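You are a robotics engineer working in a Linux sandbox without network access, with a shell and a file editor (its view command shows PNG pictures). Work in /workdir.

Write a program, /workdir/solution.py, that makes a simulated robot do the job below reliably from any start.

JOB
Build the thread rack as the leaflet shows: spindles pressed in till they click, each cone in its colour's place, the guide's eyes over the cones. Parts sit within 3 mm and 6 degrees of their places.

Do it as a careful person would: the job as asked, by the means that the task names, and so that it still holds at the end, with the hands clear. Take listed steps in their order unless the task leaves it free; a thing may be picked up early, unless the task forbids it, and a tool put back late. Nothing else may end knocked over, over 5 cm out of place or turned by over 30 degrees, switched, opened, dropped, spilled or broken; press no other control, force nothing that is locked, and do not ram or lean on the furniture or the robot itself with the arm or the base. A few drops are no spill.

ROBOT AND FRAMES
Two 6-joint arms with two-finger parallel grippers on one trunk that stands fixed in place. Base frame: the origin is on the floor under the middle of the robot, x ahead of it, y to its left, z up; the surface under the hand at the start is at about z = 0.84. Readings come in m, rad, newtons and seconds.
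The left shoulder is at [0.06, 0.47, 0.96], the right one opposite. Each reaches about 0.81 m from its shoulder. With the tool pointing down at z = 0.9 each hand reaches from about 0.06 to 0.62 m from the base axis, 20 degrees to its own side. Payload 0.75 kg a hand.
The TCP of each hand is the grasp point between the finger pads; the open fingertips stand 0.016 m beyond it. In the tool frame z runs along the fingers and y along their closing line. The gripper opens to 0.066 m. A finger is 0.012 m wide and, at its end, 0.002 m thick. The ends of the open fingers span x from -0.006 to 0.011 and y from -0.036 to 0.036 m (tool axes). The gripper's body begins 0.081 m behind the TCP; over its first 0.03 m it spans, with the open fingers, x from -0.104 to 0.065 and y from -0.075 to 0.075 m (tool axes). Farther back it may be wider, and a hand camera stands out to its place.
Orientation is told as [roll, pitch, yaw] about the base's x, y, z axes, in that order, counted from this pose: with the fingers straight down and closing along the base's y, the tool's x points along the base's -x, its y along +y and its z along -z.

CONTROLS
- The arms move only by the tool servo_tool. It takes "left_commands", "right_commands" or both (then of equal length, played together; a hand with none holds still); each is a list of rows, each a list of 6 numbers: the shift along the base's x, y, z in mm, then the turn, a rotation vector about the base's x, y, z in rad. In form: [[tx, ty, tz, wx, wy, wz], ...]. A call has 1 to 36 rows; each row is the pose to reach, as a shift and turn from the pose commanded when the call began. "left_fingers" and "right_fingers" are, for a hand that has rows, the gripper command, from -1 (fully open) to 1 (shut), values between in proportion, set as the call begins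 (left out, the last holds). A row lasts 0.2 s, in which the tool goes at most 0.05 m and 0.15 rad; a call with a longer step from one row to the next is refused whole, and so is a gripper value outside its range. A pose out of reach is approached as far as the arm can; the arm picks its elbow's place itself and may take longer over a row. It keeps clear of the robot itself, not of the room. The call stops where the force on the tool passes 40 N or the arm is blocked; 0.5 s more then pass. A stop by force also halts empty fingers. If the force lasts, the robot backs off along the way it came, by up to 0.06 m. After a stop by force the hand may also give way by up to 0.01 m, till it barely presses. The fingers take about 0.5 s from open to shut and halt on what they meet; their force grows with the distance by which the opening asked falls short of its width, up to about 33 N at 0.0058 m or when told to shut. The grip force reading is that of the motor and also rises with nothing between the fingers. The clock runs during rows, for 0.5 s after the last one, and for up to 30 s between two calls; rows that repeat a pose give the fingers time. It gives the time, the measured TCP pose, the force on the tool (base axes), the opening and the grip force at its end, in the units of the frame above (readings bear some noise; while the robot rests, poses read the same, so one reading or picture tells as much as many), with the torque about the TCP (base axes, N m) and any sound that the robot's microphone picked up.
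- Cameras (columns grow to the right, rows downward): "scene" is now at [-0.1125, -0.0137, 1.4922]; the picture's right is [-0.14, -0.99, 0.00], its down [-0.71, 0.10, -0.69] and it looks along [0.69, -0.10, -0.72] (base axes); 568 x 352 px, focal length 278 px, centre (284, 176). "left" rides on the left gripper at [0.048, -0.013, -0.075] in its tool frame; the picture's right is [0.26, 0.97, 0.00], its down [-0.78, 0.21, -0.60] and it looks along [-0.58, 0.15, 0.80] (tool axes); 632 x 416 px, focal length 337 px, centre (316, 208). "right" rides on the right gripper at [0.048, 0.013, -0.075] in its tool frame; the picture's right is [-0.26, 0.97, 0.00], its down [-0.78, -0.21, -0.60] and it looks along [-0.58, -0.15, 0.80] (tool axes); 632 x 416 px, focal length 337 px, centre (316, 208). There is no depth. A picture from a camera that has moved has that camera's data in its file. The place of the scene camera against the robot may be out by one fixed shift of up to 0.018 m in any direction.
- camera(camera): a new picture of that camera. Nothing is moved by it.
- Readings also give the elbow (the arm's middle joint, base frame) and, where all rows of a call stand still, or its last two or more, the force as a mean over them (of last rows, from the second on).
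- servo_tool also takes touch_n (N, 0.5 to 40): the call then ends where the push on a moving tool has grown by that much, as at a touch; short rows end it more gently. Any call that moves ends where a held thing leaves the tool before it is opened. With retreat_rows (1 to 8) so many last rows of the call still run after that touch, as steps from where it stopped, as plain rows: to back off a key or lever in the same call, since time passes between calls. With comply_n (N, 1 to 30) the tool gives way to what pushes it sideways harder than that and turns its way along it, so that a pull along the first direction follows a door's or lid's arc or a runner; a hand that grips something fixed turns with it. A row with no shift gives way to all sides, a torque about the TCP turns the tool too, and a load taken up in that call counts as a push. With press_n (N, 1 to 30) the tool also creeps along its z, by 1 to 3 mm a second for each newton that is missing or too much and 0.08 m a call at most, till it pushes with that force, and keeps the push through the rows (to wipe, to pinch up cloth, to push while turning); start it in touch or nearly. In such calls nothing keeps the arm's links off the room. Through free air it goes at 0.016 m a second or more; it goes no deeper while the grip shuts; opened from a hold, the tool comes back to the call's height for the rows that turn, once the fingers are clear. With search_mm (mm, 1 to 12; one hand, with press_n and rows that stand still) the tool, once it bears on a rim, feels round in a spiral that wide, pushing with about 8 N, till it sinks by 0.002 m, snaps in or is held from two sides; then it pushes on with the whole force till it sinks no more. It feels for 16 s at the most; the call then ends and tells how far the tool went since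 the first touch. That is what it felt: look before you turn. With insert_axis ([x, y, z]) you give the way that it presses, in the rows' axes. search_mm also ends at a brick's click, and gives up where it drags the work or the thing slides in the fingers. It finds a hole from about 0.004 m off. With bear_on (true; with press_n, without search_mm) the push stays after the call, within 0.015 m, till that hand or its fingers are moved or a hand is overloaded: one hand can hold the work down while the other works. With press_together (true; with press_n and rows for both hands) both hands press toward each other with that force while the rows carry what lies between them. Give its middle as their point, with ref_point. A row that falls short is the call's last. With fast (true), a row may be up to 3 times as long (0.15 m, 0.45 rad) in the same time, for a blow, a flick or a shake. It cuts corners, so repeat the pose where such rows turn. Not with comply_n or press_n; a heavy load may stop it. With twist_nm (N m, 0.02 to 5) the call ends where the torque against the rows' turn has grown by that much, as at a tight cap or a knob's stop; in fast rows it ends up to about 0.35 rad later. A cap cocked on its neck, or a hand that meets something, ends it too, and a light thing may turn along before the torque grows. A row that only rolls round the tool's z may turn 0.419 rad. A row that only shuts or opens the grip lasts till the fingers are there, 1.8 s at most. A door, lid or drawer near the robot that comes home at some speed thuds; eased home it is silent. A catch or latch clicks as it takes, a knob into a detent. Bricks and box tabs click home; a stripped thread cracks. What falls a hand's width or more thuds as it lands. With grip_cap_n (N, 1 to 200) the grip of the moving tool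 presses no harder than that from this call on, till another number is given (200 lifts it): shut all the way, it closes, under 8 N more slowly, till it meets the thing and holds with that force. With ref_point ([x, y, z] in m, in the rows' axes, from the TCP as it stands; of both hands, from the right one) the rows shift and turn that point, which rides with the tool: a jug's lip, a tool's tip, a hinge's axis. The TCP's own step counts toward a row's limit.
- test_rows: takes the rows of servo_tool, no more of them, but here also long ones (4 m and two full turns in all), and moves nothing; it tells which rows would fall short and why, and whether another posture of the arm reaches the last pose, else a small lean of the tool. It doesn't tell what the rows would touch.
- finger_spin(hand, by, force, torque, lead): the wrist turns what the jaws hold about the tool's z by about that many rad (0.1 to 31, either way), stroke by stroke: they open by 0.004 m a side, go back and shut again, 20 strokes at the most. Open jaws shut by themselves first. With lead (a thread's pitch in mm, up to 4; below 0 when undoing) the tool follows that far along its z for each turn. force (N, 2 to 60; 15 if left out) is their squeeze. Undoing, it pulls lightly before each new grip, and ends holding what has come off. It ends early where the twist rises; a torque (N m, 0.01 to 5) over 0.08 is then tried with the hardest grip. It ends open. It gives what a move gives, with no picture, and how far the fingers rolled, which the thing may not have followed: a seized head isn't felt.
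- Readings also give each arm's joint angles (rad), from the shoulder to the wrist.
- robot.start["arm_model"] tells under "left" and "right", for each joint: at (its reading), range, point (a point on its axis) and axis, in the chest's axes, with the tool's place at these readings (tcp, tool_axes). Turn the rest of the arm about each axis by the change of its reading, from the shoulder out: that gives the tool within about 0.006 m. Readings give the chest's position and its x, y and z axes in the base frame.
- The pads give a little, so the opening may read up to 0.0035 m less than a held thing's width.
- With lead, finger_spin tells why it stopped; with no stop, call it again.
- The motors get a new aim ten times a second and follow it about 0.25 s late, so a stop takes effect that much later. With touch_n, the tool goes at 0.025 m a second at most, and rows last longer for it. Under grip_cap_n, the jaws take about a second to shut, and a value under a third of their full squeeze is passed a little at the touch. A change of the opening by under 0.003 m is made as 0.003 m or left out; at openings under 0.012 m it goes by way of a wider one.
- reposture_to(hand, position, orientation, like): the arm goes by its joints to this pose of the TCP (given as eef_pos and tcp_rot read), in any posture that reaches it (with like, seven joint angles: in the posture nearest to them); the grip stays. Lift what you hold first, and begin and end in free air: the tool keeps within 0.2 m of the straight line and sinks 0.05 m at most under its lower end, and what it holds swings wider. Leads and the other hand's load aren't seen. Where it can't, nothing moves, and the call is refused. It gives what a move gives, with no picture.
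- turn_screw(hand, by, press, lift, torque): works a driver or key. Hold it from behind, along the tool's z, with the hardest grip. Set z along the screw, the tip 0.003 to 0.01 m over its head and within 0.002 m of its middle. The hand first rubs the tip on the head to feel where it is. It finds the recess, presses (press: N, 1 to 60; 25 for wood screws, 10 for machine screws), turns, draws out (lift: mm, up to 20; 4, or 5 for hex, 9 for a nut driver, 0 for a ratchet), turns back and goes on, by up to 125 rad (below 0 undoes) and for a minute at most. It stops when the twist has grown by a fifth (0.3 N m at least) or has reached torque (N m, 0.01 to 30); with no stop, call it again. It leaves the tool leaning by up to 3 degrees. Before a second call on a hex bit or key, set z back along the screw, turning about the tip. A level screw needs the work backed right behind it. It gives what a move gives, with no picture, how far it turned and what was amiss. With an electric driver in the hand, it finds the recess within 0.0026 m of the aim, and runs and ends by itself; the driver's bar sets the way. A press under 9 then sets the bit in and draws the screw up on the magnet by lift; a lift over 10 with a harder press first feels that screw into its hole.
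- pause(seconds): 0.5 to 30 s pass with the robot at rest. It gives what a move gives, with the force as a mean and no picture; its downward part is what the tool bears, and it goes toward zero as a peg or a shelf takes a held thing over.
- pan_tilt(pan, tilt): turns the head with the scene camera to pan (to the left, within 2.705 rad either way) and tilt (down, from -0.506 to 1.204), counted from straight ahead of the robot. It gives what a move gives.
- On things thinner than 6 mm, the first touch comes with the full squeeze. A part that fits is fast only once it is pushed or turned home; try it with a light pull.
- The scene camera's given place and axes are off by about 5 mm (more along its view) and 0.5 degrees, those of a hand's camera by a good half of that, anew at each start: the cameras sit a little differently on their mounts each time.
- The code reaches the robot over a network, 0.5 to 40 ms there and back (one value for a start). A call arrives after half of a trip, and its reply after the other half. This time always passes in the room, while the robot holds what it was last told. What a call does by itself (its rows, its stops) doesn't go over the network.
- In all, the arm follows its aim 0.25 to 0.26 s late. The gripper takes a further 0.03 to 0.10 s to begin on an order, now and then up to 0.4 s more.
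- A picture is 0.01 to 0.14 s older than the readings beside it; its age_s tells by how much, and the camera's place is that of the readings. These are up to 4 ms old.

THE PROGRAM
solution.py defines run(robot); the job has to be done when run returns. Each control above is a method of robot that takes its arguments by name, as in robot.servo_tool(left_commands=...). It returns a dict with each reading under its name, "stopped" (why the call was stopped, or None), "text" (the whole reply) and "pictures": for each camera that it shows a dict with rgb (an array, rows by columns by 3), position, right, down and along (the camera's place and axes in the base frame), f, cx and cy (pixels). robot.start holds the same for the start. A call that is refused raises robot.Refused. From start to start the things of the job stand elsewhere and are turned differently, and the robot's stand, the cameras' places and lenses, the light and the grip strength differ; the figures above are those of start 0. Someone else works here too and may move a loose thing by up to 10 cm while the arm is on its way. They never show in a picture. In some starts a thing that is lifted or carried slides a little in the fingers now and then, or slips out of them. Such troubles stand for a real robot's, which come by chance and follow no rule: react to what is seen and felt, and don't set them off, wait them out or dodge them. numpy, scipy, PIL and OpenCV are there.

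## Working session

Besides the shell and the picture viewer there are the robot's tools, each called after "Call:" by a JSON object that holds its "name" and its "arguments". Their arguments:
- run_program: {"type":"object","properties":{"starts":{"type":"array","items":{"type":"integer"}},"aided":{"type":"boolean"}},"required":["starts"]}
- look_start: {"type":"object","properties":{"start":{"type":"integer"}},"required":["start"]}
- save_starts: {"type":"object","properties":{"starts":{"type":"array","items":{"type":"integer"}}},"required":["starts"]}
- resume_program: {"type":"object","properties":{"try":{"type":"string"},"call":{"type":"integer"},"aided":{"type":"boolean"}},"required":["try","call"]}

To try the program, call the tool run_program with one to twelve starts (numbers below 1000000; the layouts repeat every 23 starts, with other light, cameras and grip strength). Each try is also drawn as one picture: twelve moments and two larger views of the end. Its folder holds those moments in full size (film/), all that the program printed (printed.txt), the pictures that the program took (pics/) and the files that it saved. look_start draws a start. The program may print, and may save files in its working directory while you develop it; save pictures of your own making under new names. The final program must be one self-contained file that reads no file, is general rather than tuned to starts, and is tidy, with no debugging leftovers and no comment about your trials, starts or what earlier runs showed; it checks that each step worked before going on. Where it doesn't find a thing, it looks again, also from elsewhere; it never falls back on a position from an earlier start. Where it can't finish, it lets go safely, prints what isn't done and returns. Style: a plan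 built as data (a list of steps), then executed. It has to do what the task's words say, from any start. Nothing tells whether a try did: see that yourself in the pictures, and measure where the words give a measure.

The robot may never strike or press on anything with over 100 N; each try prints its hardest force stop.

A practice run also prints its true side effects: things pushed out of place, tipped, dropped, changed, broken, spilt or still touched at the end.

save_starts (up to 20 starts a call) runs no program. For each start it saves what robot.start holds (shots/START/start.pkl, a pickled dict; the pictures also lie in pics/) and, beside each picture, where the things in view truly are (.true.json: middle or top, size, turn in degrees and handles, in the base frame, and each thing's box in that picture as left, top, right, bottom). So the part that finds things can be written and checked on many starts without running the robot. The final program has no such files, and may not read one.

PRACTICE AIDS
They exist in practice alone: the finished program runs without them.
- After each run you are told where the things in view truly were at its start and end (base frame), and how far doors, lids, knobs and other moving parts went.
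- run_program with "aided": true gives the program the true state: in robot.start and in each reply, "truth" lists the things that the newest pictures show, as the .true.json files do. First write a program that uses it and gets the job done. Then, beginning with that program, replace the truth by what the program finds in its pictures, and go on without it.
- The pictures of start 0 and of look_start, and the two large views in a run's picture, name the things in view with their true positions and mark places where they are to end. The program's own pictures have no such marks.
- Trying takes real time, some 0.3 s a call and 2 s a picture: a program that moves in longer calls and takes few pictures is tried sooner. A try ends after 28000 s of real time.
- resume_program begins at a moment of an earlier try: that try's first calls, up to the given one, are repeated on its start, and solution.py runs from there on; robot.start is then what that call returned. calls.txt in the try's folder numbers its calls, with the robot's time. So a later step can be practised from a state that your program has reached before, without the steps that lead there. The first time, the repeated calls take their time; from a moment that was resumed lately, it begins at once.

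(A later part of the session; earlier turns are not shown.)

```bash
cd /workdir; cat src/c_kit.py src/d_belief.py
```

```text
# ---------------------------------------------------------------------------
# The kit. Each shape has its origin in the middle of its foot.
# ---------------------------------------------------------------------------
TABLE = 0.84
BOARD_TOP = TABLE + 11 * MM
BOARD_HALF = np.array([150, 360]) * MM
STAND_PLACES = [(-95, 180), (0, 180), (95, 180)]
MAST_BLOCK_PLACE = (50, 325)
BASE_TOP = 18
HOLE_PLACES = {"left": (-22, 85), "middle": (-22, 0), "right": (-22, -85)}
SOCKET_PLACE = (42, 0)


def round_shape(solids, rims):
    return Shape(solids, [circle(z, r) for z, r in rims], solids)


def make_base():
    slab = (-60, 60, -125, 125, 0, BASE_TOP)
    x = SOCKET_PLACE[0]
    socket = (x - 13.7, x + 13.7, -13.7, 13.7, BASE_TOP, 44)
    edges = block_edges(*slab) + block_edges(*socket) + rectangle(x - 6.6, x + 6.6, -6.6, 6.6, 44)
    return Shape([block(*slab), block(*socket)], edges + [circle(BASE_TOP, 5.35, at) for at in HOLE_PLACES.values()])


def make_guide():
    hub, bar = (-10.7, 10.7, -10.7, 10.7, 0, 21.7), (-4.5, 4.5, -91.3, 91.3, 0.5, 11.5)
    solids, edges = [block(*hub), block(*bar)], block_edges(*hub) + block_edges(*bar)
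    for _, y in HOLE_PLACES.values():
        solids += [Frustum(1.5, 8.4, 4.5, 8.4, 5, (-64, y)), block(-56, -4.5, y - 1.3, y + 1.3, 1.7, 4.3)]
        edges += [circle(3, 8.9, (-64, y)), circle(3, 4.6, (-64, y))]
    return Shape(solids, edges)


BOARD = Shape([block(-150, 150, -360, 360, -11, 0)], rectangle(-148.3, 148.3, -358.3, 358.3, 0))
STAND = round_shape([Frustum(0, 13.9, 19.5, 13.9)], [(0, 13.9), (19.5, 13.9)])
MAST_BLOCK = Shape([block(-20, 20, -20, 20, 0, 29.5)], block_edges(-20, 20, -20, 20, 0, 29.5))
LEAFLET = Shape([block(-60, 60, -170, 170, 0, 280)])
BASE = make_base()
GUIDE = make_guide()
SPINDLE = round_shape([Frustum(0, 5, 84, 5), Frustum(84, 5, 90, 3.4)], [(0, 5), (84, 5), (90, 3.4)])
PAD = round_shape([Frustum(0, 27.9, 9, 27.9, 5.6)], [(0, 27.9), (9, 27.9), (9, 5.6), (0, 5.6)])
HOLDER = round_shape([Frustum(0, 18.9, 36, 14.5, 5.55)], [(0, 18.9), (36, 14.5), (36, 5.55), (0, 5.55)])
CONE = round_shape([Frustum(0, 23.5, 9.5, 22.4), Frustum(9.5, 27.7, 97, 19), Frustum(97, 10.3, 106, 9.5, 6.9)],
                   [(0, 23.5), (9.5, 27.7), (97, 19), (97, 10.3), (106, 9.5), (106, 6.9), (0, 20.9)])
MAST = Shape([block(-6, 6, -6, 6, 0, 196), block(-4.5, 4.5, -4.5, 4.5, 196, 200)],
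             block_edges(-6, 6, -6, 6, 0, 196) + rectangle(-4.5, 4.5, -4.5, 4.5, 200))

# ---------------------------------------------------------------------------
# The robot's build
# ---------------------------------------------------------------------------
SIDES = {"left": 1, "right": -1}
SHOULDER = np.array([0.06, 0.47, 0.96])
UPPER_ARM, FOREARM, HAND = np.array([0.06, 0.0, 0.3]), 0.3, 0.1997
WRIST_TO_TOOL = rot(Y, math.pi / 2)
LOWEST = np.array([-2.0, -1.5, 0.42, -2.97, 0.14, -2.97])
HIGHEST = np.array([2.0, 1.15, 2.7, 2.97, 2.1, 2.97])
WIDEST = 66 * MM
CAMERA_AXES = np.array([[-0.2562, 0.9666, 0], [-0.7758, -0.2056, -0.5965], [-0.5766, -0.1528, 0.8026]]).T


def make_finger(side):
    """One finger in the tool's axes, with the gripper shut."""
    def mirrored(points):
        return [(x, side * y, z) for x, y, z in points]

    a, b, inner, lower, outer = mirrored([(9.54, 0.32, 16.35), (-0.56, -0.05, 15.44), (18.75, 5.7, -35),
                                          (-18.54, 4.93, -35), (20.12, 21.91, -35)])
    blade = [a, b, inner, lower, outer] + mirrored([(-0.5, 1.5, 15.4), (-18.5, 21.9, -35)])
    root = mirrored((x, y, z) for x, z in ((19, -35), (27.5, -45), (28.8, -52), (24, -59), (-18.5, -35), (-24, -59))
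                    for y in (1.6 - 0.1 * z, 7 - 0.43 * z))
    slide = mirrored(itertools.product((-22, 20), (3, 34), (-59, -83)))
    return Shape([Hull(blade), Hull(root), Hull(slide)], [segment(a, b, 6), segment(b, lower), segment(a, outer)])


FINGERS = {side: make_finger(side) for side in (1, -1)}
PALM = Shape([block(-30, 26, -75, 75, -111, -83), block(-30, 30, -30, 30, -175, -111),
              Hull([(x, y, z) for y in (-23, 23) for x, z in ((-102, -95), (-112, -117), (-100, -135), (-70, -150),
                                                               (-30, -150), (-30, -111))])])
CAMERA_CASES = {side: Shape([block(26, 67, -side * 27, -side * 2, -102, -74)]) for side in (1, -1)}
LIMB_SHARES = np.array([0, 0.3, 0.55, 0.8, 1, 1.2, 1.35, 1.5, 1.65, 1.78, 1.9, 2, 2.2])
LIMB_WEIGHTS = np.clip(1 - np.abs(LIMB_SHARES[:, None] - np.arange(4)), 0, 1)
LIMB_BALLS = [Shape([Ball(r)]) for r in (90, 60, 60, 65, 70, 55, 40, 40, 45, 55, 55, 50, 45)]


def camera_mount(side):
    """Where a hand's camera is meant to sit, in the tool's axes."""
    mirror = np.diag([1, -side, 1])
    axes = Rotation.from_matrix(mirror @ CAMERA_AXES @ np.diag([-side, 1, 1])).as_matrix()
    return pose((0.048, -side * 0.013, -0.075), axes)


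def links(shoulder, q):
    """For joint angles (..., 6): the tool's pose, the joints' axes, and shoulder, elbow, wrist and TCP."""
    q = np.asarray(q, float)
    upper = rot(Z, q[..., 0]) @ rot(Y, q[..., 1])
    fore = upper @ rot(Y, q[..., 2] - math.pi / 2) @ rot(X, q[..., 3])
    hand = fore @ rot(Y, q[..., 4]) @ rot(X, q[..., 5])
    elbow = shoulder + upper @ UPPER_ARM
    wrist = elbow + fore[..., X] * FOREARM
    tool = np.zeros(q.shape[:-1] + (4, 4))
    tool[..., :3, :3], tool[..., :3, 3], tool[..., 3, 3] = hand @ WRIST_TO_TOOL, wrist + hand[..., X] * HAND, 1
    zero = np.zeros_like(elbow)
    axes = np.stack([zero + UP, upper[..., Y], upper[..., Y], fore[..., X], fore[..., Y], hand[..., X]], -2)
    return tool, axes, np.stack([zero + shoulder, elbow, wrist, tool[..., :3, 3]], -2)


def joint_angles(shoulder, tool):
    """Joint angles for tool poses (..., 4, 4), elbow up; a pose out of reach gets a straight arm."""
    wrist = tool[..., :3, 3] - HAND * tool[..., :3, Z] - shoulder
    upper, crook, span = norm(UPPER_ARM), math.atan2(UPPER_ARM[X], UPPER_ARM[Z]), norm(wrist)
    bend = np.arccos(np.clip((span ** 2 - upper ** 2 - FOREARM ** 2) / (2 * upper * FOREARM), -1, 1))
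    rise = np.arcsin(wrist[..., Z] / span) + np.arctan2(FOREARM * np.sin(bend), upper + FOREARM * np.cos(bend))
    waist = np.arctan2(wrist[..., Y], wrist[..., X])
    m = np.swapaxes(rot(Z, waist) @ rot(Y, bend - rise), -1, -2) @ tool[..., :3, :3] @ WRIST_TO_TOOL.T
    return np.stack([waist, math.pi / 2 - crook - rise, bend + crook, np.arctan2(m[..., 1, 0], -m[..., 2, 0]),
                     np.arccos(np.clip(m[..., 0, 0], -1, 1)), np.arctan2(m[..., 0, 1], m[..., 0, 2])], -1)


def joint_twists(shoulder, q):
    """Shift (of the origin) and turn that one radian of each joint gives: (..., 6 joints, 6)."""
    _, axes, points = links(shoulder, q)
    return np.concatenate([np.cross(points[..., [0, 0, 1, 2, 2, 2], :], axes), axes], -1)


def weight_torques(shoulder, q):
    """Torque of the arm's own weight about each joint, in N m."""
    tool, _, points = links(shoulder, q)
    middles = np.stack([0.32 * points[..., 0, :] + 0.68 * points[..., 1, :], points[..., 1:3, :].mean(-2),
                        tool[..., :3, :] @ np.array([-0.008, 0, -0.11, 1])], -2)
    carried = np.array([[0, 0, 0], [1, 1, 1], [0, 1, 1], [0, 0, 1], [0, 0, 1], [0, 0, 1]]) * [7.8, 7.4, 6.4]
    twists, moments = joint_twists(shoulder, q), carried @ middles
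    return twists[..., 4] * moments[..., X] - twists[..., 3] * moments[..., Y] - twists[..., Z] * carried.sum(1)


def joint_room(q):
    """How far the joint nearest to its limit is from it."""
    return np.minimum(q - LOWEST, HIGHEST - q).min(-1)


def grip_axes(azimuth, tilt):
    """The tool's axes with level fingers and the camera on top, leaning from straight down by tilt."""
    return rot(Z, azimuth) @ rot(Y, -tilt) @ np.diag([1.0, -1.0, -1.0])


# ---------------------------------------------------------------------------
# What is believed of where things, hands and cameras are: one Kalman filter
# ---------------------------------------------------------------------------
def doubts(shift, spin):
    """Six standard deviations from millimetres and degrees, each given as one number or three."""
    return np.r_[np.broadcast_to(shift, 3) * MM, np.broadcast_to(spin, 3) * DEG]


class Belief:
    def __init__(self):
        self.value, self.cov = np.zeros(0), np.zeros((0, 0))

    def add(self, deviations):
        part = slice(len(self.value), len(self.value) + len(deviations))
        self.value, self.cov = np.pad(self.value, (0, len(deviations))), np.pad(self.cov, (0, len(deviations)))
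        self.cov[part, part] = np.diag(np.square(deviations))
        return part

    def fade(self, part, keep, cov):
        """Keeps only a share of what is known of a part; the rest gives way to cov."""
        self.value[part] *= keep
        self.cov[part, :] *= keep
        self.cov[:, part] *= keep
        self.cov[part, part] += (1 - keep ** 2) * cov


class Body:
    """Something whose pose is an offset from its parent's, with a correction that the belief holds."""

    def __init__(self, belief, name, shape=None, rim=-0.1 * MM):
        self.belief, self.name, self.shape, self.rim = belief, name, shape, rim
        self.part = belief.add(np.zeros(6))
        self.parent, self.offset = None, None

    @property
    def pose(self):
        own = self.offset @ small_move(self.belief.value[self.part])
        return self.parent.pose @ own if self.parent else own

    @property
    def middle(self):
        return apply(self.pose, self.shape.middle)

    def sway(self):
        """How the body shifts and turns with each number of the belief."""
        out = self.parent.sway() if self.parent else np.zeros((6, len(self.belief.value)))
        out[:, self.part] += adjoint(self.pose)
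        return out

    def spread(self, deviations, about):
        axes = np.eye(6) if about is None else adjoint(inverse(self.pose) @ about)
        return axes * np.square(deviations) @ axes.T

    def put(self, where, deviations, parent=None, about=None):
        """Begins anew with this pose, doubted along and about the axes of the pose `about` (or its own)."""
        self.parent, self.offset = parent, inverse(parent.pose) @ where if parent else where
        self.belief.value[self.part] = 0
        self.belief.fade(self.part, 0, self.spread(deviations, about))

    def loosen(self, deviations, about=None):
        self.belief.cov[self.part, self.part] += self.spread(deviations, about)

    def doubt(self, point, other=None):
        """Covariance of a point of this body, alone or against another body."""
        rates = adjoint(pose(-point))[:3] @ (self.sway() - (other.sway() if other else 0))
        return rates @ self.belief.cov @ rates.T
```

```bash
cd /workdir; cat src/e_vision.py src/f_arm.py
```

```text
# ---------------------------------------------------------------------------
# Seeing: the edges of the shapes are fitted to the edges in a picture
# ---------------------------------------------------------------------------
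GAMMA = 2.2
DIRECTIONS = 12


@dataclasses.dataclass(frozen=True)
class Tint:
    """A colour as logarithms of red to green, blue to green, and brightness to that of the mat."""
    mean: tuple
    spread: tuple


MAT_TINT = Tint((-0.28, 0.01, 0.0), (0.08, 0.08, 9.0))


def vivid(image):
    grey = image.mean(2, keepdims=True)
    return grey + 1.5 * (image - grey)


@dataclasses.dataclass
class Trace:
    """The part of a body's contour that a camera should see, in the body's own axes."""
    points: np.ndarray
    directions: np.ndarray
    weights: np.ndarray


class View:
    """One picture and the camera that took it."""

    def __init__(self, picture, camera, arm):
        self.camera, self.arm, self.focal, self.sights = camera, arm, picture["f"], {}
        self.centre = np.array([picture["cx"], picture["cy"]]) - 0.5
        self.rgb = np.asarray(picture["rgb"], np.float32)
        self.size = np.array(self.rgb.shape[1::-1])
        self.light = cv2.GaussianBlur(vivid((self.rgb / 255) ** GAMMA), (0, 0), 0.6)

    def project(self, points):
        local = apply(inverse(self.camera.pose), points)
        return self.centre + self.focal * local[..., :2] / np.maximum(local[..., 2:], 1e-3)

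    def shows(self, pixels):
        return ((pixels > 4) & (pixels < self.size - 5)).all(-1)

    def point_at(self, pixels, height):
        """Where the rays of these pixels meet a level plane."""
        eye = self.camera.pose
        rays = (np.asarray(pixels) - self.centre) / self.focal @ eye[:3, :2].T + eye[:3, Z]
        return eye[:3, 3] + rays * (height - eye[Z, 3]) / np.minimum(rays[..., Z:], -1e-3)

    def rates(self, points):
        """Pixels of some points, their depth, and how the pixels move with a shift and turn of the points."""
        eye = self.camera.pose
        local = apply(inverse(eye), points)
        depth = np.maximum(local[:, Z:], 1e-3)
        slopes = local[:, :2] / depth
        by_shift = (eye[:3, :2].T - slopes[..., None] * eye[:3, Z]) * (self.focal / depth)[..., None]
        by_turn = np.cross(points[:, None], by_shift)
        return self.centre + self.focal * slopes, depth[:, 0], np.concatenate([by_shift, by_turn], -1)

    def lay_out(self, trace, where):
        """Pixels, their normals, depths and rates for a trace at a pose."""
        pixels, depth, rates = self.rates(apply(where, trace.points))
        along = unit(np.einsum("nij,nj->ni", rates[..., :3], trace.directions @ where[:3, :3].T))
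        return pixels, np.c_[-along[:, 1], along[:, 0]], depth, rates

    def trace(self, shape, where, blockers):
        """Works out which edges of a shape show; blockers are (shape, pose, margin)."""
        eye = self.camera.pose[:3, 3]
        points, directions, lines = shape.contour(apply(inverse(where), eye))
        pixels, normals, depth, _ = self.lay_out(Trace(points, directions, None), where)
        shown = np.flatnonzero(self.shows(pixels) & (depth > 0.02))
        for other, place, margin in [(shape, where, -0.05 * MM)] + blockers:
            if len(shown):
                back = inverse(place)
                shown = shown[~other.hides(apply(back @ where, points[shown]), apply(back, eye), margin)]
        shown = shown[np.unique(np.c_[lines[shown], pixels[shown] // 2], axis=0, return_index=True)[1]]
        pixels, normals, lines = pixels[shown], normals[shown], lines[shown]
        apart = pixels[:, None] - pixels
        blurred_together = ((norm(apart) < 12) & (np.abs((apart * normals[:, None]).sum(-1)) < 2.5)
                            & (lines[:, None] != lines) & (np.abs(normals @ normals.T) > 0.9)).any(1)
        weights = np.minimum(1, 5 / np.bincount(lines)[lines]) * np.where(blurred_together, 0.15, 1)
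        return Trace(points[shown], directions[shown], weights)

    def nearest_edges(self, pixels, normals, reach):
        """For each point, the offset of the likeliest edge along its normal, and how clear that edge is."""
        half = int(max(3, 2.5 * reach)) * 2 + 2
        steps = np.arange(-half, half + 1) / 2
        sideways = np.c_[normals[:, 1], -normals[:, 0]]
        profile = 0
        for aside in (-1, 0, 1):
            grid = ((pixels + aside * sideways)[:, None] + steps[:, None] * normals[:, None]).astype(np.float32)
            profile = profile + cv2.remap(self.light, grid, None, cv2.INTER_CUBIC, borderMode=cv2.BORDER_REPLICATE) / 3
        slope = norm(profile[:, 2:] - profile[:, :-2])
        before, here, after, steps = slope[:, :-2], slope[:, 1:-1], slope[:, 2:], steps[2:-2]
        level = np.maximum(profile[:, 2:-2].mean(-1), 0.004)
        strength = here * 255 / GAMMA * level ** (1 / GAMMA - 1)
        score = np.where((here >= before) & (here > after), strength / (strength + 12), 0)
        best = np.arange(len(pixels)), (score * np.exp(-0.5 * (steps / reach) ** 2)).argmax(1)
        bend = np.minimum(before[best] - 2 * here[best] + after[best], -1e-9)
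        offsets = steps[best[1]] + 0.5 * np.clip(0.5 * (before[best] - after[best]) / bend, -0.5, 0.5)
        return offsets, (score[best] > 0) * strength[best] ** 2 / (strength[best] ** 2 + 36)

    def support(self, trace, where):
        """The share of a trace that lies on edges of the picture."""
        if len(trace.points) == 0:
            return 0.0
        offsets, clear = self.nearest_edges(*self.lay_out(trace, where)[:2], 1.5)
        return float(np.mean(np.minimum(1, 1.5 * clear) * np.exp(-0.5 * (offsets / 0.8) ** 2)))

    def edge_maps(self):
        """How much each pixel looks like an edge, for each direction of the edge's normal."""
        image = cv2.GaussianBlur(vivid(self.rgb), (0, 0), 1.0)
        dx, dy = cv2.Sobel(image, -1, 1, 0) / 8, cv2.Sobel(image, -1, 0, 1) / 8
        xx, xy, yy = (dx * dx).sum(2), (dx * dy).sum(2), (dy * dy).sum(2)
        angles = np.arange(DIRECTIONS, dtype=np.float32)[:, None, None] * math.pi / DIRECTIONS
        slopes = np.sqrt(np.abs((xx + yy) / 2 + (xx - yy) / 2 * np.cos(2 * angles) + xy * np.sin(2 * angles)))
        excess = np.maximum(slopes - np.roll(slopes, DIRECTIONS // 2, 0), 0)
        return excess / (excess + 3)

    def slide(self, pixels, normals, reach, slack=0):
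        """Slides a contour over the picture: the best few (score, shift) within reach."""
        rim = reach + slack
        total, chosen = 0, np.unique(np.linspace(0, len(pixels) - 1, 90).astype(int))
        kinds = np.round(np.arctan2(normals[:, 1], normals[:, 0]) * DIRECTIONS / math.pi).astype(int) % DIRECTIONS
        for pixel, kind in zip(pixels[chosen], kinds[chosen]):
            window = cv2.getRectSubPix(self.edge_maps[kind], (2 * rim + 1,) * 2, tuple(pixel))
            total = total + (cv2.dilate(window, np.ones((2 * slack + 1,) * 2)) if slack else window)
        total = cv2.GaussianBlur(total / len(chosen), (0, 0), 0.5 + slack / 2)
        total -= np.median(total)
        rows, columns = np.nonzero(total == cv2.dilate(total, np.ones((5, 5))))
        return [(float(total[rows[i], columns[i]]), np.array([columns[i], rows[i]]) - rim)
                for i in np.argsort(-total[rows, columns])[:4]]

    def tints(self):
        red, green, blue = np.moveaxis(np.log(cv2.GaussianBlur(self.rgb, (0, 0), 0.8) + 8), 2, 0)
        tints = np.dstack([red - green, blue - green, (red + green + blue) / 3])
        mat = norm((tints - MAT_TINT.mean) / MAT_TINT.spread) < 1.5
        tints[..., 2] -= np.median(tints[mat, 2]) if mat.mean() > 0.02 else np.percentile(tints[..., 2], 90) - 1
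        return tints

    def likeness(self, tint, rows=slice(None), columns=slice(None)):
        return np.exp(-0.5 * (((self.tints[rows, columns] - tint.mean) / tint.spread) ** 2).sum(-1)).astype(np.float32)

    def tinted(self, kind, where):
        """How well the picture's colours suit a thing of this kind at this pose."""
        core = np.vstack([0.6 * s.corners + 0.4 * s.corners.mean(0) for s in kind.shape.solids[kind.coloured]])
        pixels = self.project(apply(where, core))
        columns, rows = pixels[self.shows(pixels)].round().astype(int).T
        return float(self.likeness(kind.tint, rows, columns).sum() / len(pixels))

    def sees(self, body):
        support, count = self.sights.get(body, (0, 0))
        return support > 0.3 and count >= 15


def rough_shifts(view, traces):
    """Finds roughly where each body's contour lies, so that the shifts of all agree with the belief."""
    belief, eye_sway = view.camera.belief, view.camera.sway()
    entries = []
    for body, trace in traces.items():
        if len(trace.points) < 12 or body.shape is BOARD:
            continue
        pixels, normals, _, rates = view.lay_out(trace, body.pose)
        sway, middle = body.sway() - eye_sway, rates.mean(0)
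        cov = sway @ belief.cov @ sway.T
        doubt = math.sqrt(np.trace(middle @ cov @ middle.T))
        warp = math.sqrt(np.einsum("nij,jk,nik->", rates - middle, cov, rates - middle) / len(rates))
        peaks = view.slide(pixels, normals, int(np.clip(3 * doubt + 3, 6, 80)), int(min(warp / 1.5, 4)))
        worth = 40 * min(1.0, len(pixels) / 40)
        entries.append((body, middle @ sway, 1.5 + warp / 2, [(worth * (s - 0.12), at) for s, at in peaks]))
    if not entries:
        return {}
    entries.sort(key=lambda entry: -entry[3][0][0])
    rates = np.vstack([entry[1] for entry in entries])
    cov = rates @ belief.cov @ rates.T + np.diag(np.repeat([entry[2] ** 2 for entry in entries], 2))
    beam = [(0.0, {})]
    for i, entry in enumerate(entries):
        beam += [(gain + worth, {**shifts, i: at}) for gain, shifts in beam for worth, at in entry[3] if worth > 0]

        def cost(guess):
            rows = [2 * k + axis for k in guess[1] for axis in (0, 1)]
            shifts = np.ravel(list(guess[1].values()))
            return shifts @ np.linalg.solve(cov[np.ix_(rows, rows)], shifts) / 2 - guess[0]

        beam = sorted(beam, key=cost)[:8]
    return {entries[i][0]: at for i, at in beam[0][1].items()}


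def fit_edges(view, tracer, bodies, shifts):
    """Moves the belief till the bodies' edges lie on the picture's; returns the information gained."""
    belief = view.camera.belief
    before, count = belief.value.copy(), len(belief.value)
    for stage, reach in enumerate((None, 4, 3, 2, 1.5, 1.2, 1, 1)):
        if stage in (0, 1, 4):
            traces = tracer(bodies)
        information, pull, eye_sway = np.zeros((count, count)), np.zeros(count), view.camera.sway()
        for body, trace in traces.items():
            if len(trace.points) < 4 or (reach is None and body not in shifts):
                continue
            pixels, normals, depth, rates = view.lay_out(trace, body.pose)
            if reach is None:
                offsets, weights = normals @ shifts[body], np.full(len(pixels), 1.5 / len(pixels))
            else:
                offsets, clear = view.nearest_edges(pixels, normals, reach)
                noise = (0.4 * reach) ** 2 + (0.3 * MM * view.focal / depth) ** 2
                weights = trace.weights * clear / (1 + (offsets / (0.5 * reach)) ** 2) / noise
            rows, sway = np.einsum("ni,nij->nj", normals, rates), body.sway() - eye_sway
            information += sway.T @ (rows.T * weights @ rows) @ sway
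            pull += sway.T @ (rows.T @ (weights * offsets))
        gain = np.linalg.solve(np.eye(count) + belief.cov @ information, belief.cov)
        belief.value = before + gain @ (pull + information @ (belief.value - before))
    return (gain + gain.T) / 2


def observe(view, bodies, blockers, fresh=()):
    """Refines the belief from one picture, in which the fresh bodies have just been found.
    Returns (support, points in view) for each body."""
    belief = view.camera.belief

    def tracer(chosen):
        placed = [(body, (body.shape, body.pose, body.rim)) for body in bodies]
        return {body: view.trace(body.shape, body.pose, blockers + [b for other, b in placed if other is not body])
                for body in chosen}

    before = belief.value.copy()
    shifts = rough_shifts(view, tracer([body for body in bodies if body not in fresh]))
    shifts.update({body: np.zeros(2) for body in fresh})
    chosen = [body for body in bodies if body in shifts or body.shape is BOARD]
    for _ in range(2):
        belief.value = before.copy()
        cov = fit_edges(view, tracer, chosen, shifts)
        sights = {body: (view.support(trace, body.pose), len(trace.points)) for body, trace in tracer(bodies).items()}
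        agreeing = [body for body in bodies if sights[body][0] > 0.25 and sights[body][1] >= 6]
        if set(agreeing) == set(chosen):
            break
        chosen = agreeing
    belief.cov = cov
    return sights


# ---------------------------------------------------------------------------
# An arm: its calibration, and moves that allow for the softness and friction of its joints
# ---------------------------------------------------------------------------
class Trouble(Exception):
    """A step did not go as meant."""


JOINT_SIGNS = {"left": np.array([-1, 1, 1, -1, 1, -1]), "right": np.ones(6)}
JOINT_OFFSET_DOUBT = np.full(6, 0.025)
JOINT_SAG_DOUBT = np.array([0, 0.004, 0.005, 0.03, 0.03, 0.03])
JOINT_PLAY_DOUBT = np.array([0, 0, 0, 0.008, 0.008, 0.008])
NEARBY_DOUBT = doubts(0.7, 0.25)
SAG = np.array([0, 0.0036, 0.0036, 0.008, 0.008, 0.0])
FRICTION = np.array([0.005, 0.004, 0.004, 0.005, 0.005, 0.005])
LOAD_FRICTION = np.array([0, 0.0018, 0.0018, 0, 0, 0])


class Arm(Body):
    """Its pose is where the tool truly is; q are the joint angles as read."""

    def __init__(self, robot, belief, name):
        super().__init__(belief, name)
        self.robot, self.side = robot, SIDES[name]
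        self.shoulder = SHOULDER * [1, self.side, 1]
        self.errors = belief.add(np.r_[JOINT_OFFSET_DOUBT, JOINT_SAG_DOUBT, JOINT_PLAY_DOUBT])
        belief.fade(self.part, 0, np.diag(NEARBY_DOUBT ** 2))
        self.fingers = {side: Body(belief, "finger", FINGERS[side], 1.0 * MM) for side in (1, -1)}
        self.q = self.aim = self.held = self.partner = None
        self.extra_lead = np.zeros((2, 6))
        self.read(robot.start)
        self.camera = Body(belief, name)
        self.camera.put(self.pose @ camera_mount(self.side), doubts((2, 2, 3.5), 0.35), self)

    # -- calibration --
    def error_terms(self, q):
        load = weight_torques(self.shoulder, q)
        return np.stack([np.ones_like(load), load, np.tanh(load / 0.05)], -2)

    def bend(self, q):
        return (self.error_terms(q) * self.belief.value[self.errors].reshape(3, 6)).sum(-2)

    def tool(self, q):
        return links(self.shoulder, q + self.bend(q))[0] @ small_move(self.belief.value[self.part])

    def angles_for(self, poses):
        true = joint_angles(self.shoulder, np.asarray(poses) @ inverse(small_move(self.belief.value[self.part])))
        return true - self.bend(true - self.bend(true))

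    @property
    def pose(self):
        key = (self.q.tobytes(), self.belief.value[self.part.start:self.errors.stop].tobytes())
        if key != getattr(self, "pose_key", None):
            self.pose_key, self.known_pose = key, self.tool(self.q)
        return self.known_pose

    def sway(self):
        out = np.zeros((6, len(self.belief.value)))
        twists = joint_twists(self.shoulder, self.q + self.bend(self.q))
        out[:, self.errors] = np.tile(twists.T, 3) * self.error_terms(self.q).ravel()
        out[:, self.part] = adjoint(self.pose)
        return out

    def read(self, reply):
        """Takes over the readings of a reply."""
        rotation = Rotation.from_euler("xyz", reply[self.name + "_tcp_rot"]).as_matrix() @ TOOL_DOWN
        q = joint_angles(self.shoulder, pose(reply[self.name + "_eef_pos"], rotation))
        if self.q is not None:
            self.belief.fade(self.part, math.exp(-norm(q - self.q) / 0.8 - 0.003), np.diag(NEARBY_DOUBT ** 2))
        self.q, self.width = q, reply[self.name + "_gripper_width"]
        self.force, self.squeeze = np.array(reply[self.name + "_force"]), reply[self.name + "_finger_force"]
        for side, finger in self.fingers.items():
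            finger.put(self.pose @ pose((0, side * self.width / 2, 0)), doubts((0.1, 0.3, 0.1), 0.2), self)

    def solids(self, q=None, width=None):
        """(shape, pose) of the palm, the camera's case, the limbs and, last, the two fingers."""
        q, width = self.q if q is None else q, self.width if width is None else width
        tool, _, points = links(self.shoulder, q + self.bend(q))
        return ([(PALM, tool), (CAMERA_CASES[self.side], tool)]
                + [(ball, pose(at)) for ball, at in zip(LIMB_BALLS, LIMB_WEIGHTS @ points)]
                + [(FINGERS[side], tool @ pose((0, side * width / 2, 0))) for side in (1, -1)])

    # -- moves --
    def take_reply(self, reply):
        self.read(reply)
        self.partner.read(reply)
        return reply

    def lead(self, q, way):
        """How far a joint's aim must lie beyond q for it to stay (way 0) or to move (way 1 or -1)."""
        load = weight_torques(self.shoulder, q)
        extra = self.extra_lead[0] * (1 + way) / 2 + self.extra_lead[1] * (1 - way) / 2
        return -SAG * load + way * (FRICTION + LOAD_FRICTION * np.abs(load)) + extra

    def reset_aim(self):
        """Makes the aim known again after a call that left it open. The tool must be in free air."""
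        aim = self.q + self.lead(self.q, 0)
        tool = links(self.shoulder, aim)[0]
        angles = Rotation.from_matrix(tool[:3, :3] @ TOOL_DOWN).as_euler("xyz")
        self.take_reply(self.robot.reposture_to(
            hand=self.name, position=tool[:3, 3].tolist(), orientation=angles.tolist(),
            like=np.insert(aim * JOINT_SIGNS[self.name], 2, 0).tolist()))
        self.aim = tool

    def send(self, aims, opening=None, **options):
        """Plays tool poses as rows, in as many calls as they need. Returns the last reply."""
        poses = [self.aim]
        for aim in aims:
            step = gap(poses[-1], aim)
            poses += between(poses[-1], aim, int(max(norm(step[:3]) / 0.048, norm(step[3:]) / 0.125)) + 1)
        if opening is not None:
            options[self.name + "_fingers"] = float(np.clip(1 - 2 * opening / WIDEST, -1, 1))
        poses.pop(0)
        while poses:
            rows = np.array([gap(self.aim, p) for p in poses[:36]]) * [1000, 1000, 1000, 1, 1, 1]
            rows = rows[:np.argmax(np.r_[norm(rows[:, 3:]) > 1.6, True])]
            reply = self.take_reply(self.robot.servo_tool(**{self.name + "_commands": rows.tolist()}, **options))
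            if reply["stopped"]:
                self.aim = links(self.shoulder, self.q)[0]
                raise Trouble(f"the {self.name} arm was stopped: {reply['stopped']}")
            self.aim, poses = poses[len(rows) - 1], poses[len(rows):]
        return reply

    def follow(self, path, opening=None):
        """Goes through closely spaced joint angles without looking at the readings on the way."""
        path = np.asarray(path)
        ways = np.tanh(np.diff(path, axis=0, prepend=[self.q]) / 0.002)
        return self.send(links(self.shoulder, path + self.lead(path, ways))[0], opening)

    def nudge(self, q):
        """One short move to q; what the joints fall short of it goes into the lead of the next."""
        start, wanted = self.q, q - self.q
        way = np.where(np.abs(wanted) > [0.0004, 0.0004, 0.0006, 0.002, 0.0015, 0.003], np.sign(wanted), 0)
        reply = self.send([links(self.shoulder, q + self.lead(q, way))[0]])
        stuck = np.abs(self.q - start) < 0.3 * np.abs(wanted)
        shortfall = np.clip((q - self.q) * 0.8 + stuck * way * 0.001, -0.006, 0.006)
        self.extra_lead = np.clip(self.extra_lead + np.array([way > 0, way < 0]) * shortfall, -0.015, 0.015)
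        return reply

    def settle(self, goal, within, tries=8):
        """Nudges till the tool is within this distance of a pose."""
        for _ in range(tries):
            miss = gap(self.pose, goal)
            if norm(miss[:3]) < within and norm(miss[3:]) < 0.004 + within / 0.15:
                return True
            self.nudge(self.angles_for(goal))
        return False
```

```bash
cd /workdir; cat src/g_cell.py src/h_kinds.py src/i_job.py
```

```text
# ---------------------------------------------------------------------------
# The work cell: what stands where, and how the arms get about in it
# ---------------------------------------------------------------------------
TRAVEL_ROOM = 22 * MM
PARKED = np.array([0.3, -0.5, 1.65])
FOUND_RATING = 0.15
WORK_AREA = np.array([[0.2, -0.85], [0.8, 0.65]])


class Thing(Body):
    def __init__(self, belief, name, kind):
        super().__init__(belief, name, kind.shape)
        self.kind, self.sightings = kind, 0


@functools.cache
def hand_skin(side, width):
    """Points all over a hand whose fingers stand this many millimetres apart."""
    finger = np.vstack([s.skin(gap_mm * MM) for s, gap_mm in zip(FINGERS[1].solids, (5, 11, 14))]) + [0, width * MM / 2, 0]
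    body = [s.skin(14 * MM) for s in PALM.solids + CAMERA_CASES[side].solids]
    return np.vstack([finger, finger * [1, -1, 1], *body])


def joint_path(arm, corners):
    """Joint angles, a row apart, along straight legs, slow at both ends."""
    fine = np.vstack([corners[:1]] + [np.linspace(a, b, 41)[1:] for a, b in zip(corners, corners[1:])])
    places = links(arm.shoulder, fine)[0][:, :3, 3]
    reach, spin = (0.026, 0.09) if arm.held else (0.034, 0.115)
    rows = np.maximum(norm(np.diff(places, axis=0)) / reach, norm(np.diff(fine, axis=0)) / spin)
    rows = np.r_[0, np.cumsum(rows + 1e-9)]
    ramp = np.arange(1, int(rows[-1]) + 5)
    pace = np.cumsum(np.minimum(1, np.minimum(ramp, ramp[::-1]) / 4))
    return np.array([np.interp(pace / pace[-1] * rows[-1], rows, joint) for joint in fine.T]).T


class Cell:
    def __init__(self, robot):
        self.robot, self.belief = robot, Belief()
        self.arms = [Arm(robot, self.belief, name) for name in SIDES]
        self.arms[0].partner, self.arms[1].partner = self.arms[::-1]
        self.head = Body(self.belief, "scene")
        self.things, self.keep_out, self.board = [], [], None
        self.dice = np.random.default_rng(0)

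    def add(self, name, kind):
        self.things.append(Thing(self.belief, name, kind))
        return self.things[-1]

    @property
    def located(self):
        return [thing for thing in self.things if thing.offset is not None]

    # -- room to move --
    def obstacles(self, without=()):
        return self.keep_out + [(t.shape, t.pose) for t in self.located
                                if t not in without and not isinstance(t.parent, Arm)]

    def clearance(self, arm, q, width, obstacles, load=None):
        """Least distance from the obstacles for each set of joint angles; load is (shape, pose in the tool)."""
        q = np.atleast_2d(q)
        tools, _, joints = links(arm.shoulder, q + arm.bend(q))
        skin = hand_skin(arm.side, round(width / MM))
        radii = np.minimum(0.07 * norm(skin - [0.004, 0, 0.016]), 0.008)
        if load:
            skin = np.vstack([skin, apply(load[1], load[0].skin)])
            radii = np.pad(radii, (0, len(skin) - len(radii)))
        hand = skin @ np.swapaxes(tools[:, :3, :3], 1, 2) + tools[:, None, :3, 3]
        room = np.minimum((hand[..., Z] - radii).min(1) - TABLE, 0.05)
        room = np.minimum(room, norm(hand[:, ::8, :2] - arm.shoulder[:2]).min(1) - 0.12)
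        limb_radii = np.array([ball.solids[0].r for ball in LIMB_BALLS[2:]]) + 0.008
        for points, sizes in ((hand, radii), (LIMB_WEIGHTS[2:] @ joints, limb_radii)):
            low, high = points.min(1), points.max(1)
            for shape, where in obstacles:
                corners, rim = apply(where, shape.corners), 0.03 + sizes.max()
                box = corners.min(0) - rim, corners.max(0) + rim
                near = np.flatnonzero(((high > box[0]) & (low < box[1])).all(1))
                i, k = np.nonzero(((points[near] > box[0]) & (points[near] < box[1])).all(2))
                if len(i):
                    np.minimum.at(room, near[i], shape.distance(apply(inverse(where), points[near[i], k])) - sizes[k])
        return np.minimum(room, 0.03)

    def detours(self, arm, start, goal):
        """Sets of joint angles to pass through on a way, the plainest first."""
        def raised(q, height):
            return np.clip(arm.angles_for(lifted(arm.tool(q), height)), LOWEST, HIGHEST)

        def drawn_back(q, angle):
            return np.clip(q + [0, -angle, 0.6 * angle, 0, 0, 0], LOWEST, HIGHEST)

        yield []
        for height in (0.03, 0.07, 0.12, 0.2):
            yield [raised((start + goal) / 2, height)]
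            yield [raised(start, height), raised(goal, height)]
            yield [drawn_back(start, 3 * height), drawn_back(goal, 3 * height)]
        for _ in range(60):
            vias = [drawn_back(raised(q, self.dice.uniform(0, 0.1)), self.dice.uniform(0, 0.8)) for q in (start, goal)]
            yield [np.clip(q + self.dice.normal(0, 0.12, 6), LOWEST, HIGHEST) for q in vias]

    def route(self, arm, goal, width):
        """A path with room to spare all the way, or None."""
        obstacles = self.obstacles() + arm.partner.solids()
        load = arm.held and (arm.held.shape, inverse(arm.pose) @ arm.held.pose)
        ends = self.clearance(arm, [arm.q, goal], width, obstacles, load)
        if ends[1] < -1 * MM:
            return None
        for vias in self.detours(arm, arm.q, goal):
            path = joint_path(arm, [arm.q, *vias, goal])
            places = links(arm.shoulder, np.vstack([arm.q, path]))[0][:, :3, 3]
            gone = np.cumsum(norm(np.diff(places, axis=0)))
            needed = np.minimum(TRAVEL_ROOM, np.minimum(ends[0] + 0.15 * gone, ends[1] + 0.15 * (gone[-1] - gone)))
            if (self.clearance(arm, path, width, obstacles, load) > needed - 2.5 * MM).all():
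                return path
        return None

    def travel(self, arm, goal, opening=None):
        """Takes an arm to these joint angles, after the other arm has made way if need be."""
        width = max(arm.width, opening or 0)
        path = self.route(arm, goal, width)
        if path is None and not arm.partner.held and self.park(arm.partner):
            path = self.route(arm, goal, width)
        if path is None:
            raise Trouble(f"the {arm.name} arm has no free way")
        arm.follow(path, opening)

    def park(self, arm):
        """Draws an arm back to its own side. Tells whether it had to move."""
        goal = np.r_[PARKED * [arm.side, 1, 1], np.clip(arm.q[3], -0.6, 0.6), 1.0, arm.q[5]]
        if norm(goal[:3] - arm.q[:3]) < 0.1:
            return False
        path = self.route(arm, np.clip(goal, LOWEST, HIGHEST), arm.width)
        if path is None:
            raise Trouble(f"the {arm.name} arm has no free way back")
        arm.follow(path)
        return True

    def make_way(self, arm, q, width):
        """Parks the other arm if it is near where this one is about to work."""
        if self.clearance(arm, q, width, arm.partner.solids()).min() < 12 * MM:
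            self.park(arm.partner)

    # -- looking --
    def blockers(self, viewer):
        """The parts of the robot that may hide things from a hand's or the head's camera."""
        return [(shape, where, 8 * MM) for arm in self.arms if arm is not viewer
                for shape, where in arm.solids()[:-2 if viewer else None]]

    def snapshot(self, arm):
        camera = arm.camera if arm else self.head
        picture = self.robot.camera(camera=camera.name)["pictures"][camera.name]
        if camera.offset is None:
            axes = Rotation.from_matrix(np.c_[picture["right"], picture["down"], picture["along"]]).as_matrix()
            camera.put(pose(picture["position"], axes), doubts(10, 0.5))
        return View(picture, camera, arm)

    def study(self, view, fresh=()):
        """Fits all located things to a picture; view.sights tells how well each was seen."""
        fingers = [finger for arm in self.arms for finger in arm.fingers.values()] if view.arm else []
        view.sights = observe(view, self.located + fingers, self.blockers(view.arm), fresh)
        for thing in self.located:
            thing.sightings += bool(view.arm) and view.sees(thing)
        return view

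    def look(self, arm=None):
        """Takes and studies a picture of a hand's camera or, with no arm, of the head's."""
        return self.study(self.snapshot(arm))

    def vantage(self, arm, points, distances, steepness, obstacles, hiders=()):
        """Joint angles from which a hand's camera sees most of these points, at about this angle from above."""
        target, mount = points.mean(0), inverse(arm.pose) @ arm.camera.pose
        outward = heading(target - arm.shoulder)
        tools = []
        for distance, aside, tilt in itertools.product(distances, range(-75, 76, 15), range(5, 101, 10)):
            axes = grip_axes(outward + aside * DEG, tilt * DEG)
            tools.append(pose(target - axes @ apply(mount, unit([0, -0.22, 1]) * distance), axes))
        tools = np.array(tools)
        q = arm.angles_for(tools)
        tools, q = tools[joint_room(q) > 0.05], q[joint_room(q) > 0.05]
        eyes = tools @ mount
        sight = target - eyes[:, :3, 3]
        cost = (np.abs(np.arccos(-unit(sight)[:, Z]) - steepness) + 4 * np.abs(norm(sight) - distances[0])
                + 0.08 * norm(q - arm.q))
        best = np.argsort(cost)[:90]
        if len(best):
            best = best[self.clearance(arm, q[best], arm.width, obstacles) > TRAVEL_ROOM - 2 * MM][:25]
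        for i in best:
            local = apply(inverse(eyes[i]), points)
            hidden = (np.abs(local[:, :2]) > local[:, 2:] * [0.88, 0.56]).any(1)
            own = [(FINGERS[side], tools[i] @ pose((0, side * arm.width / 2, 0))) for side in (1, -1)]
            for shape, where in own + list(hiders):
                hidden |= shape.hides(apply(inverse(where), points), apply(inverse(where), eyes[i, :3, 3]), 2 * MM)
            cost[i] += 3 * hidden.mean()
        return q[min(best, key=cost.__getitem__)] if len(best) else None

    def inspect(self, points, distances=(0.24, 0.3, 0.36), steepness=0.2, arms=None):
        """Looks at some points with the nearest free hand that can. Returns the view, or None."""
        free = [arm for arm in arms or self.arms if not arm.held]
        for arm in sorted(free, key=lambda arm: norm(points.mean(0) - arm.shoulder)):
            busy = arm.partner.solids() if arm.partner.held else []
            q = self.vantage(arm, points, distances, steepness, self.obstacles() + busy, busy)
            if q is not None:
                self.travel(arm, q, WIDEST)
                return self.look(arm)
        return None

    # -- finding things --
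    def resting(self, shape, rotation, spot):
        """How a shape rests with its middle over a spot, and the doubts of that pose."""
        board = self.board.pose
        local = apply(inverse(board), [*spot[:2], 0])[:2]
        axis = np.argmax(np.abs(local) - BOARD_HALF)
        outside, outward = abs(local[axis]) - BOARD_HALF[axis], board[:3, axis] * np.sign(local[axis])
        corners = (shape.corners - shape.middle) @ rotation.T
        reach, height = -(corners @ outward).min(), BOARD_TOP if outside < 0 else TABLE
        if 0 < outside < reach - 2 * MM:
            tip = turn(np.cross(UP, outward) * math.atan2(BOARD_TOP - TABLE, reach + outside))
            rotation, corners = tip @ rotation, corners @ tip.T
        where = pose([*spot[:2], height - corners[:, Z].min()] - rotation @ shape.middle, rotation)
        on_edge = -8 * MM < outside < reach + 6 * MM
        return where, doubts((8, 8, 4), (12, 12, 10)) if on_edge else doubts((8, 8, 0.3), (0.3, 0.3, 10))

    def find_board(self, view, board):
        """Locates the board by its mat."""
        cell = 4 * MM
        xs, ys = (np.arange(*ends, cell) for ends in WORK_AREA.T)
        ground = np.dstack([*np.meshgrid(xs, ys, indexing="ij"), np.full((len(xs), len(ys)), BOARD_TOP)])
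        mat = cv2.remap(view.likeness(MAT_TINT), view.project(ground).astype(np.float32), None, cv2.INTER_LINEAR) > 0.2
        labels, count = ndimage.label(ndimage.binary_opening(ndimage.binary_closing(mat, iterations=2), iterations=2))
        for label in range(1, count + 1):
            centre, sides, angle = cv2.minAreaRect((ground[labels == label, :2] / MM).astype(np.float32))
            if norm(np.sort(sides) * MM - 2 * BOARD_HALF) < 0.06:
                yaw = wrap(angle * DEG + (sides[0] > sides[1]) * math.pi / 2, math.pi)
                board.put(pose([*np.array(centre) * MM, BOARD_TOP], rot(Z, yaw)), doubts((50, 50, 0.2), (0.05, 0.05, 3)))
                self.board = board
                return True
        return False

    def seeds(self, view, kind):
        """Pixels at which a thing of this kind may be: they have its colour and nothing known explains them."""
        likeness = view.likeness(kind.tint)
        rows, columns = np.indices(likeness.shape)
        ground = view.point_at(np.dstack([columns, rows]), BOARD_TOP + kind.shape.middle[Z])
        if kind.on_board:
            likeness *= (np.abs(apply(inverse(self.board.pose), ground)[..., :2]) < BOARD_HALF - 0.02).all(2)
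        likeness *= ((ground[..., :2] > WORK_AREA[0]) & (ground[..., :2] < WORK_AREA[1])).all(2)
        known = [(t.shape, t.pose) for t in self.located if t is not self.board]
        for shape, where in known + (view.arm.solids()[-2:] if view.arm else []):
            for solid in shape.solids:
                outline = cv2.convexHull(view.project(apply(where, solid.corners)).clip(-4000, 4000).astype(np.int32))
                cv2.fillConvexPoly(likeness, outline, 0)
        radius = view.focal * kind.girth / 2 / (view.camera.pose[Z, 3] - BOARD_TOP)
        likeness = cv2.GaussianBlur(likeness, (0, 0), max(0.5 * radius, 0.8))
        found = []
        while len(found) < 7 and likeness.max() > 0.15:
            found.append(np.unravel_index(likeness.argmax(), likeness.shape)[::-1])
            cv2.circle(likeness, tuple(map(int, found[-1])), int(2 * radius + 4), 0, -1)
        return found

    def guesses(self, view, kind):
        """(rating, pose, doubts) for a thing of this kind at each seed, the best first."""
        shape, found = kind.shape, []
        own_fingers = [(part, where, 1 * MM) for part, where in view.arm.solids()[-2:]] if view.arm else []

        def placed(pixel, rotation):
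            middle = view.point_at(pixel, BOARD_TOP + shape.middle[Z])
            for _ in range(2):
                where, deviations = self.resting(shape, rotation, middle)
                middle = view.point_at(pixel, apply(where, shape.middle)[Z])
            return where, deviations

        for seed in self.seeds(view, kind):
            rated = []
            for rotation in kind.stances:
                where, _ = placed(seed, rotation)
                pixels, normals, depth, _ = view.lay_out(view.trace(shape, where, own_fingers), where)
                if len(pixels) >= 12:
                    score, shift = view.slide(pixels, normals, int(0.7 * view.focal * shape.size / depth.mean()) + 2)[0]
                    where, deviations = placed(seed + shift, rotation)
                    rated.append((score * view.tinted(kind, where), where, deviations))
            found += sorted(rated, key=lambda guess: -guess[0])[:3]
        return sorted(found, key=lambda guess: -guess[0])

    def try_guess(self, view, thing, where, deviations):
        """Fits a thing from a guessed pose and rates the fit; the belief is left as it was."""
        value, cov = self.belief.value.copy(), self.belief.cov.copy()
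        blockers = self.blockers(view.arm) + [(t.shape, t.pose, t.rim) for t in self.located]
        blockers += [(part, at, 1 * MM) for arm in self.arms for part, at in arm.solids()[-2:]]
        self.belief.cov[:] = 0
        thing.put(where, deviations, about=pose(apply(where, thing.shape.middle)))
        support, count = observe(view, [thing], blockers, [thing])[thing]
        where, thing.offset = thing.pose, None
        self.belief.value, self.belief.cov = value, cov
        return support * view.tinted(thing.kind, where) * min(1, count / 25), where

    def locate(self, view, things, fresh=()):
        """Seeks lost things in a picture that has not been studied yet, then studies it."""
        fresh = list(fresh)
        for kind in dict.fromkeys(thing.kind for thing in things):
            missing = [thing for thing in things if thing.kind is kind]
            tried = [(*self.try_guess(view, missing[0], where, deviations), deviations)
                     for _, where, deviations in self.guesses(view, kind)[:2 * len(missing) + 3]]
            for rating, where, deviations in sorted(tried, key=lambda guess: -guess[0]):
                skin = apply(where, kind.shape.skin)
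                overlap = min(t.shape.distance(apply(inverse(t.pose), skin)).min() for t in self.located)
                if missing and rating > FOUND_RATING and overlap > -8 * MM:
                    fresh.append(missing.pop(0))
                    fresh[-1].put(where, deviations * [6, 6, 1, 1, 1, 1], about=pose(apply(where, kind.shape.middle)))
                    fresh[-1].sightings = 0
        return self.study(view, fresh)


# ---------------------------------------------------------------------------
# The kinds of things: how they look, rest and are gripped
# ---------------------------------------------------------------------------
@dataclasses.dataclass(frozen=True)
class Grip:
    """Ways to grip a thing: `pinch`, a point of the tool, goes to one of its `spots`. Lengths in mm, angles in degrees."""
    spots: tuple
    tilts: tuple
    pinch: tuple
    width: float
    opening: float
    azimuths: tuple = ()


@dataclasses.dataclass(frozen=True, eq=False)
class Kind:
    shape: Shape
    tint: Tint = None
    girth: float = 0.0
    stances: tuple = ()
    grip: Grip = None
    coloured: slice = dataclasses.field(default_factory=lambda: slice(None))
    on_board: bool = False


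def turned(tilt, headings):
    return tuple(rot(Z, a * DEG) @ rot(Y, tilt * DEG) for a in headings)


UPRIGHT = turned(0, [0])
ALL_ROUND = range(0, 360, 15)
BLACK = Tint((-0.07, 0.07, -0.7), (0.13, 0.1, 0.35))
GREY = Tint((-0.09, 0.08, 0.52), (0.08, 0.07, 0.2))
CREAM = Tint((-0.02, -0.04, 0.92), (0.1, 0.1, 0.25))
THREADS = {"red": Tint((0.93, 0.04, -0.2), (0.3, 0.2, 0.5)), "yellow": Tint((0.2, -0.85, 0.25), (0.2, 0.3, 0.5)),
           "blue": Tint((-0.33, 0.6, -0.1), (0.2, 0.2, 0.5))}

BASE_KIND = Kind(BASE, CREAM, 0.11, turned(0, range(-48, 49, 6)), on_board=True, coloured=slice(1))
GUIDE_KIND = Kind(GUIDE, BLACK, 0.018, turned(0, range(-90, 91, 6)), coloured=slice(2))
SPINDLE_KIND = Kind(SPINDLE, grip=Grip([(0, 0, 74)], (45, 40, 50, 35, 55, 60, 65), (4, 0, 4), 10, 30))
MAST_KIND = Kind(MAST)
PAD_KIND = Kind(PAD, GREY, 0.05, UPRIGHT)
HOLDER_KIND = Kind(HOLDER, BLACK, 0.034, UPRIGHT + turned(97, ALL_ROUND))
CONE_KINDS = {colour: Kind(CONE, tint, 0.045, UPRIGHT + turned(95.7, ALL_ROUND), coloured=slice(1, 2))
              for colour, tint in THREADS.items()}


# ---------------------------------------------------------------------------
# The job
# ---------------------------------------------------------------------------
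def at(x, y, z=0):
    return pose(np.array([x, y, z]) * MM)


class Job(Cell):
    def __init__(self, robot):
        super().__init__(robot)
        self.base, self.guide, self.mast = (self.add(*entry) for entry in (
            ("base", BASE_KIND), ("guide", GUIDE_KIND), ("mast", MAST_KIND)))
        self.cones = {colour: self.add(colour + " cone", kind) for colour, kind in CONE_KINDS.items()}
        self.pads, self.holders, self.spindles = ([self.add(name, kind) for _ in HOLE_PLACES] for name, kind in (
            ("pad", PAD_KIND), ("holder", HOLDER_KIND), ("spindle", SPINDLE_KIND)))

    def map_table(self, view):
        board = Thing(self.belief, "board", Kind(BOARD))
        if not self.find_board(view, board):
            raise Trouble("the kit's board is not in sight")
        self.things.append(board)
        fixed = doubts(0.1, 0.1)
        value, cov = self.belief.value.copy(), self.belief.cov.copy()
        observe(view, [board], self.blockers(None), [board])
        where, self.belief.value, self.belief.cov = board.pose, value, cov
        board.put(where, doubts((50, 50, 0.2), (0.05, 0.05, 3)))
        for part, shape, place in [*zip(self.spindles, [STAND] * 3, STAND_PLACES), (self.mast, MAST_BLOCK, MAST_BLOCK_PLACE)]:
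            stand = self.add("stand", Kind(shape))
            stand.put(board.pose @ at(*place), fixed, board)
            part.put(stand.pose, doubts(0.2, 0.5), stand)
        self.keep_out = [(LEAFLET, board.pose @ at(315, -17, -11))]
        fresh = self.located
        self.locate(view, [thing for thing in self.things if thing.offset is None], fresh)
```

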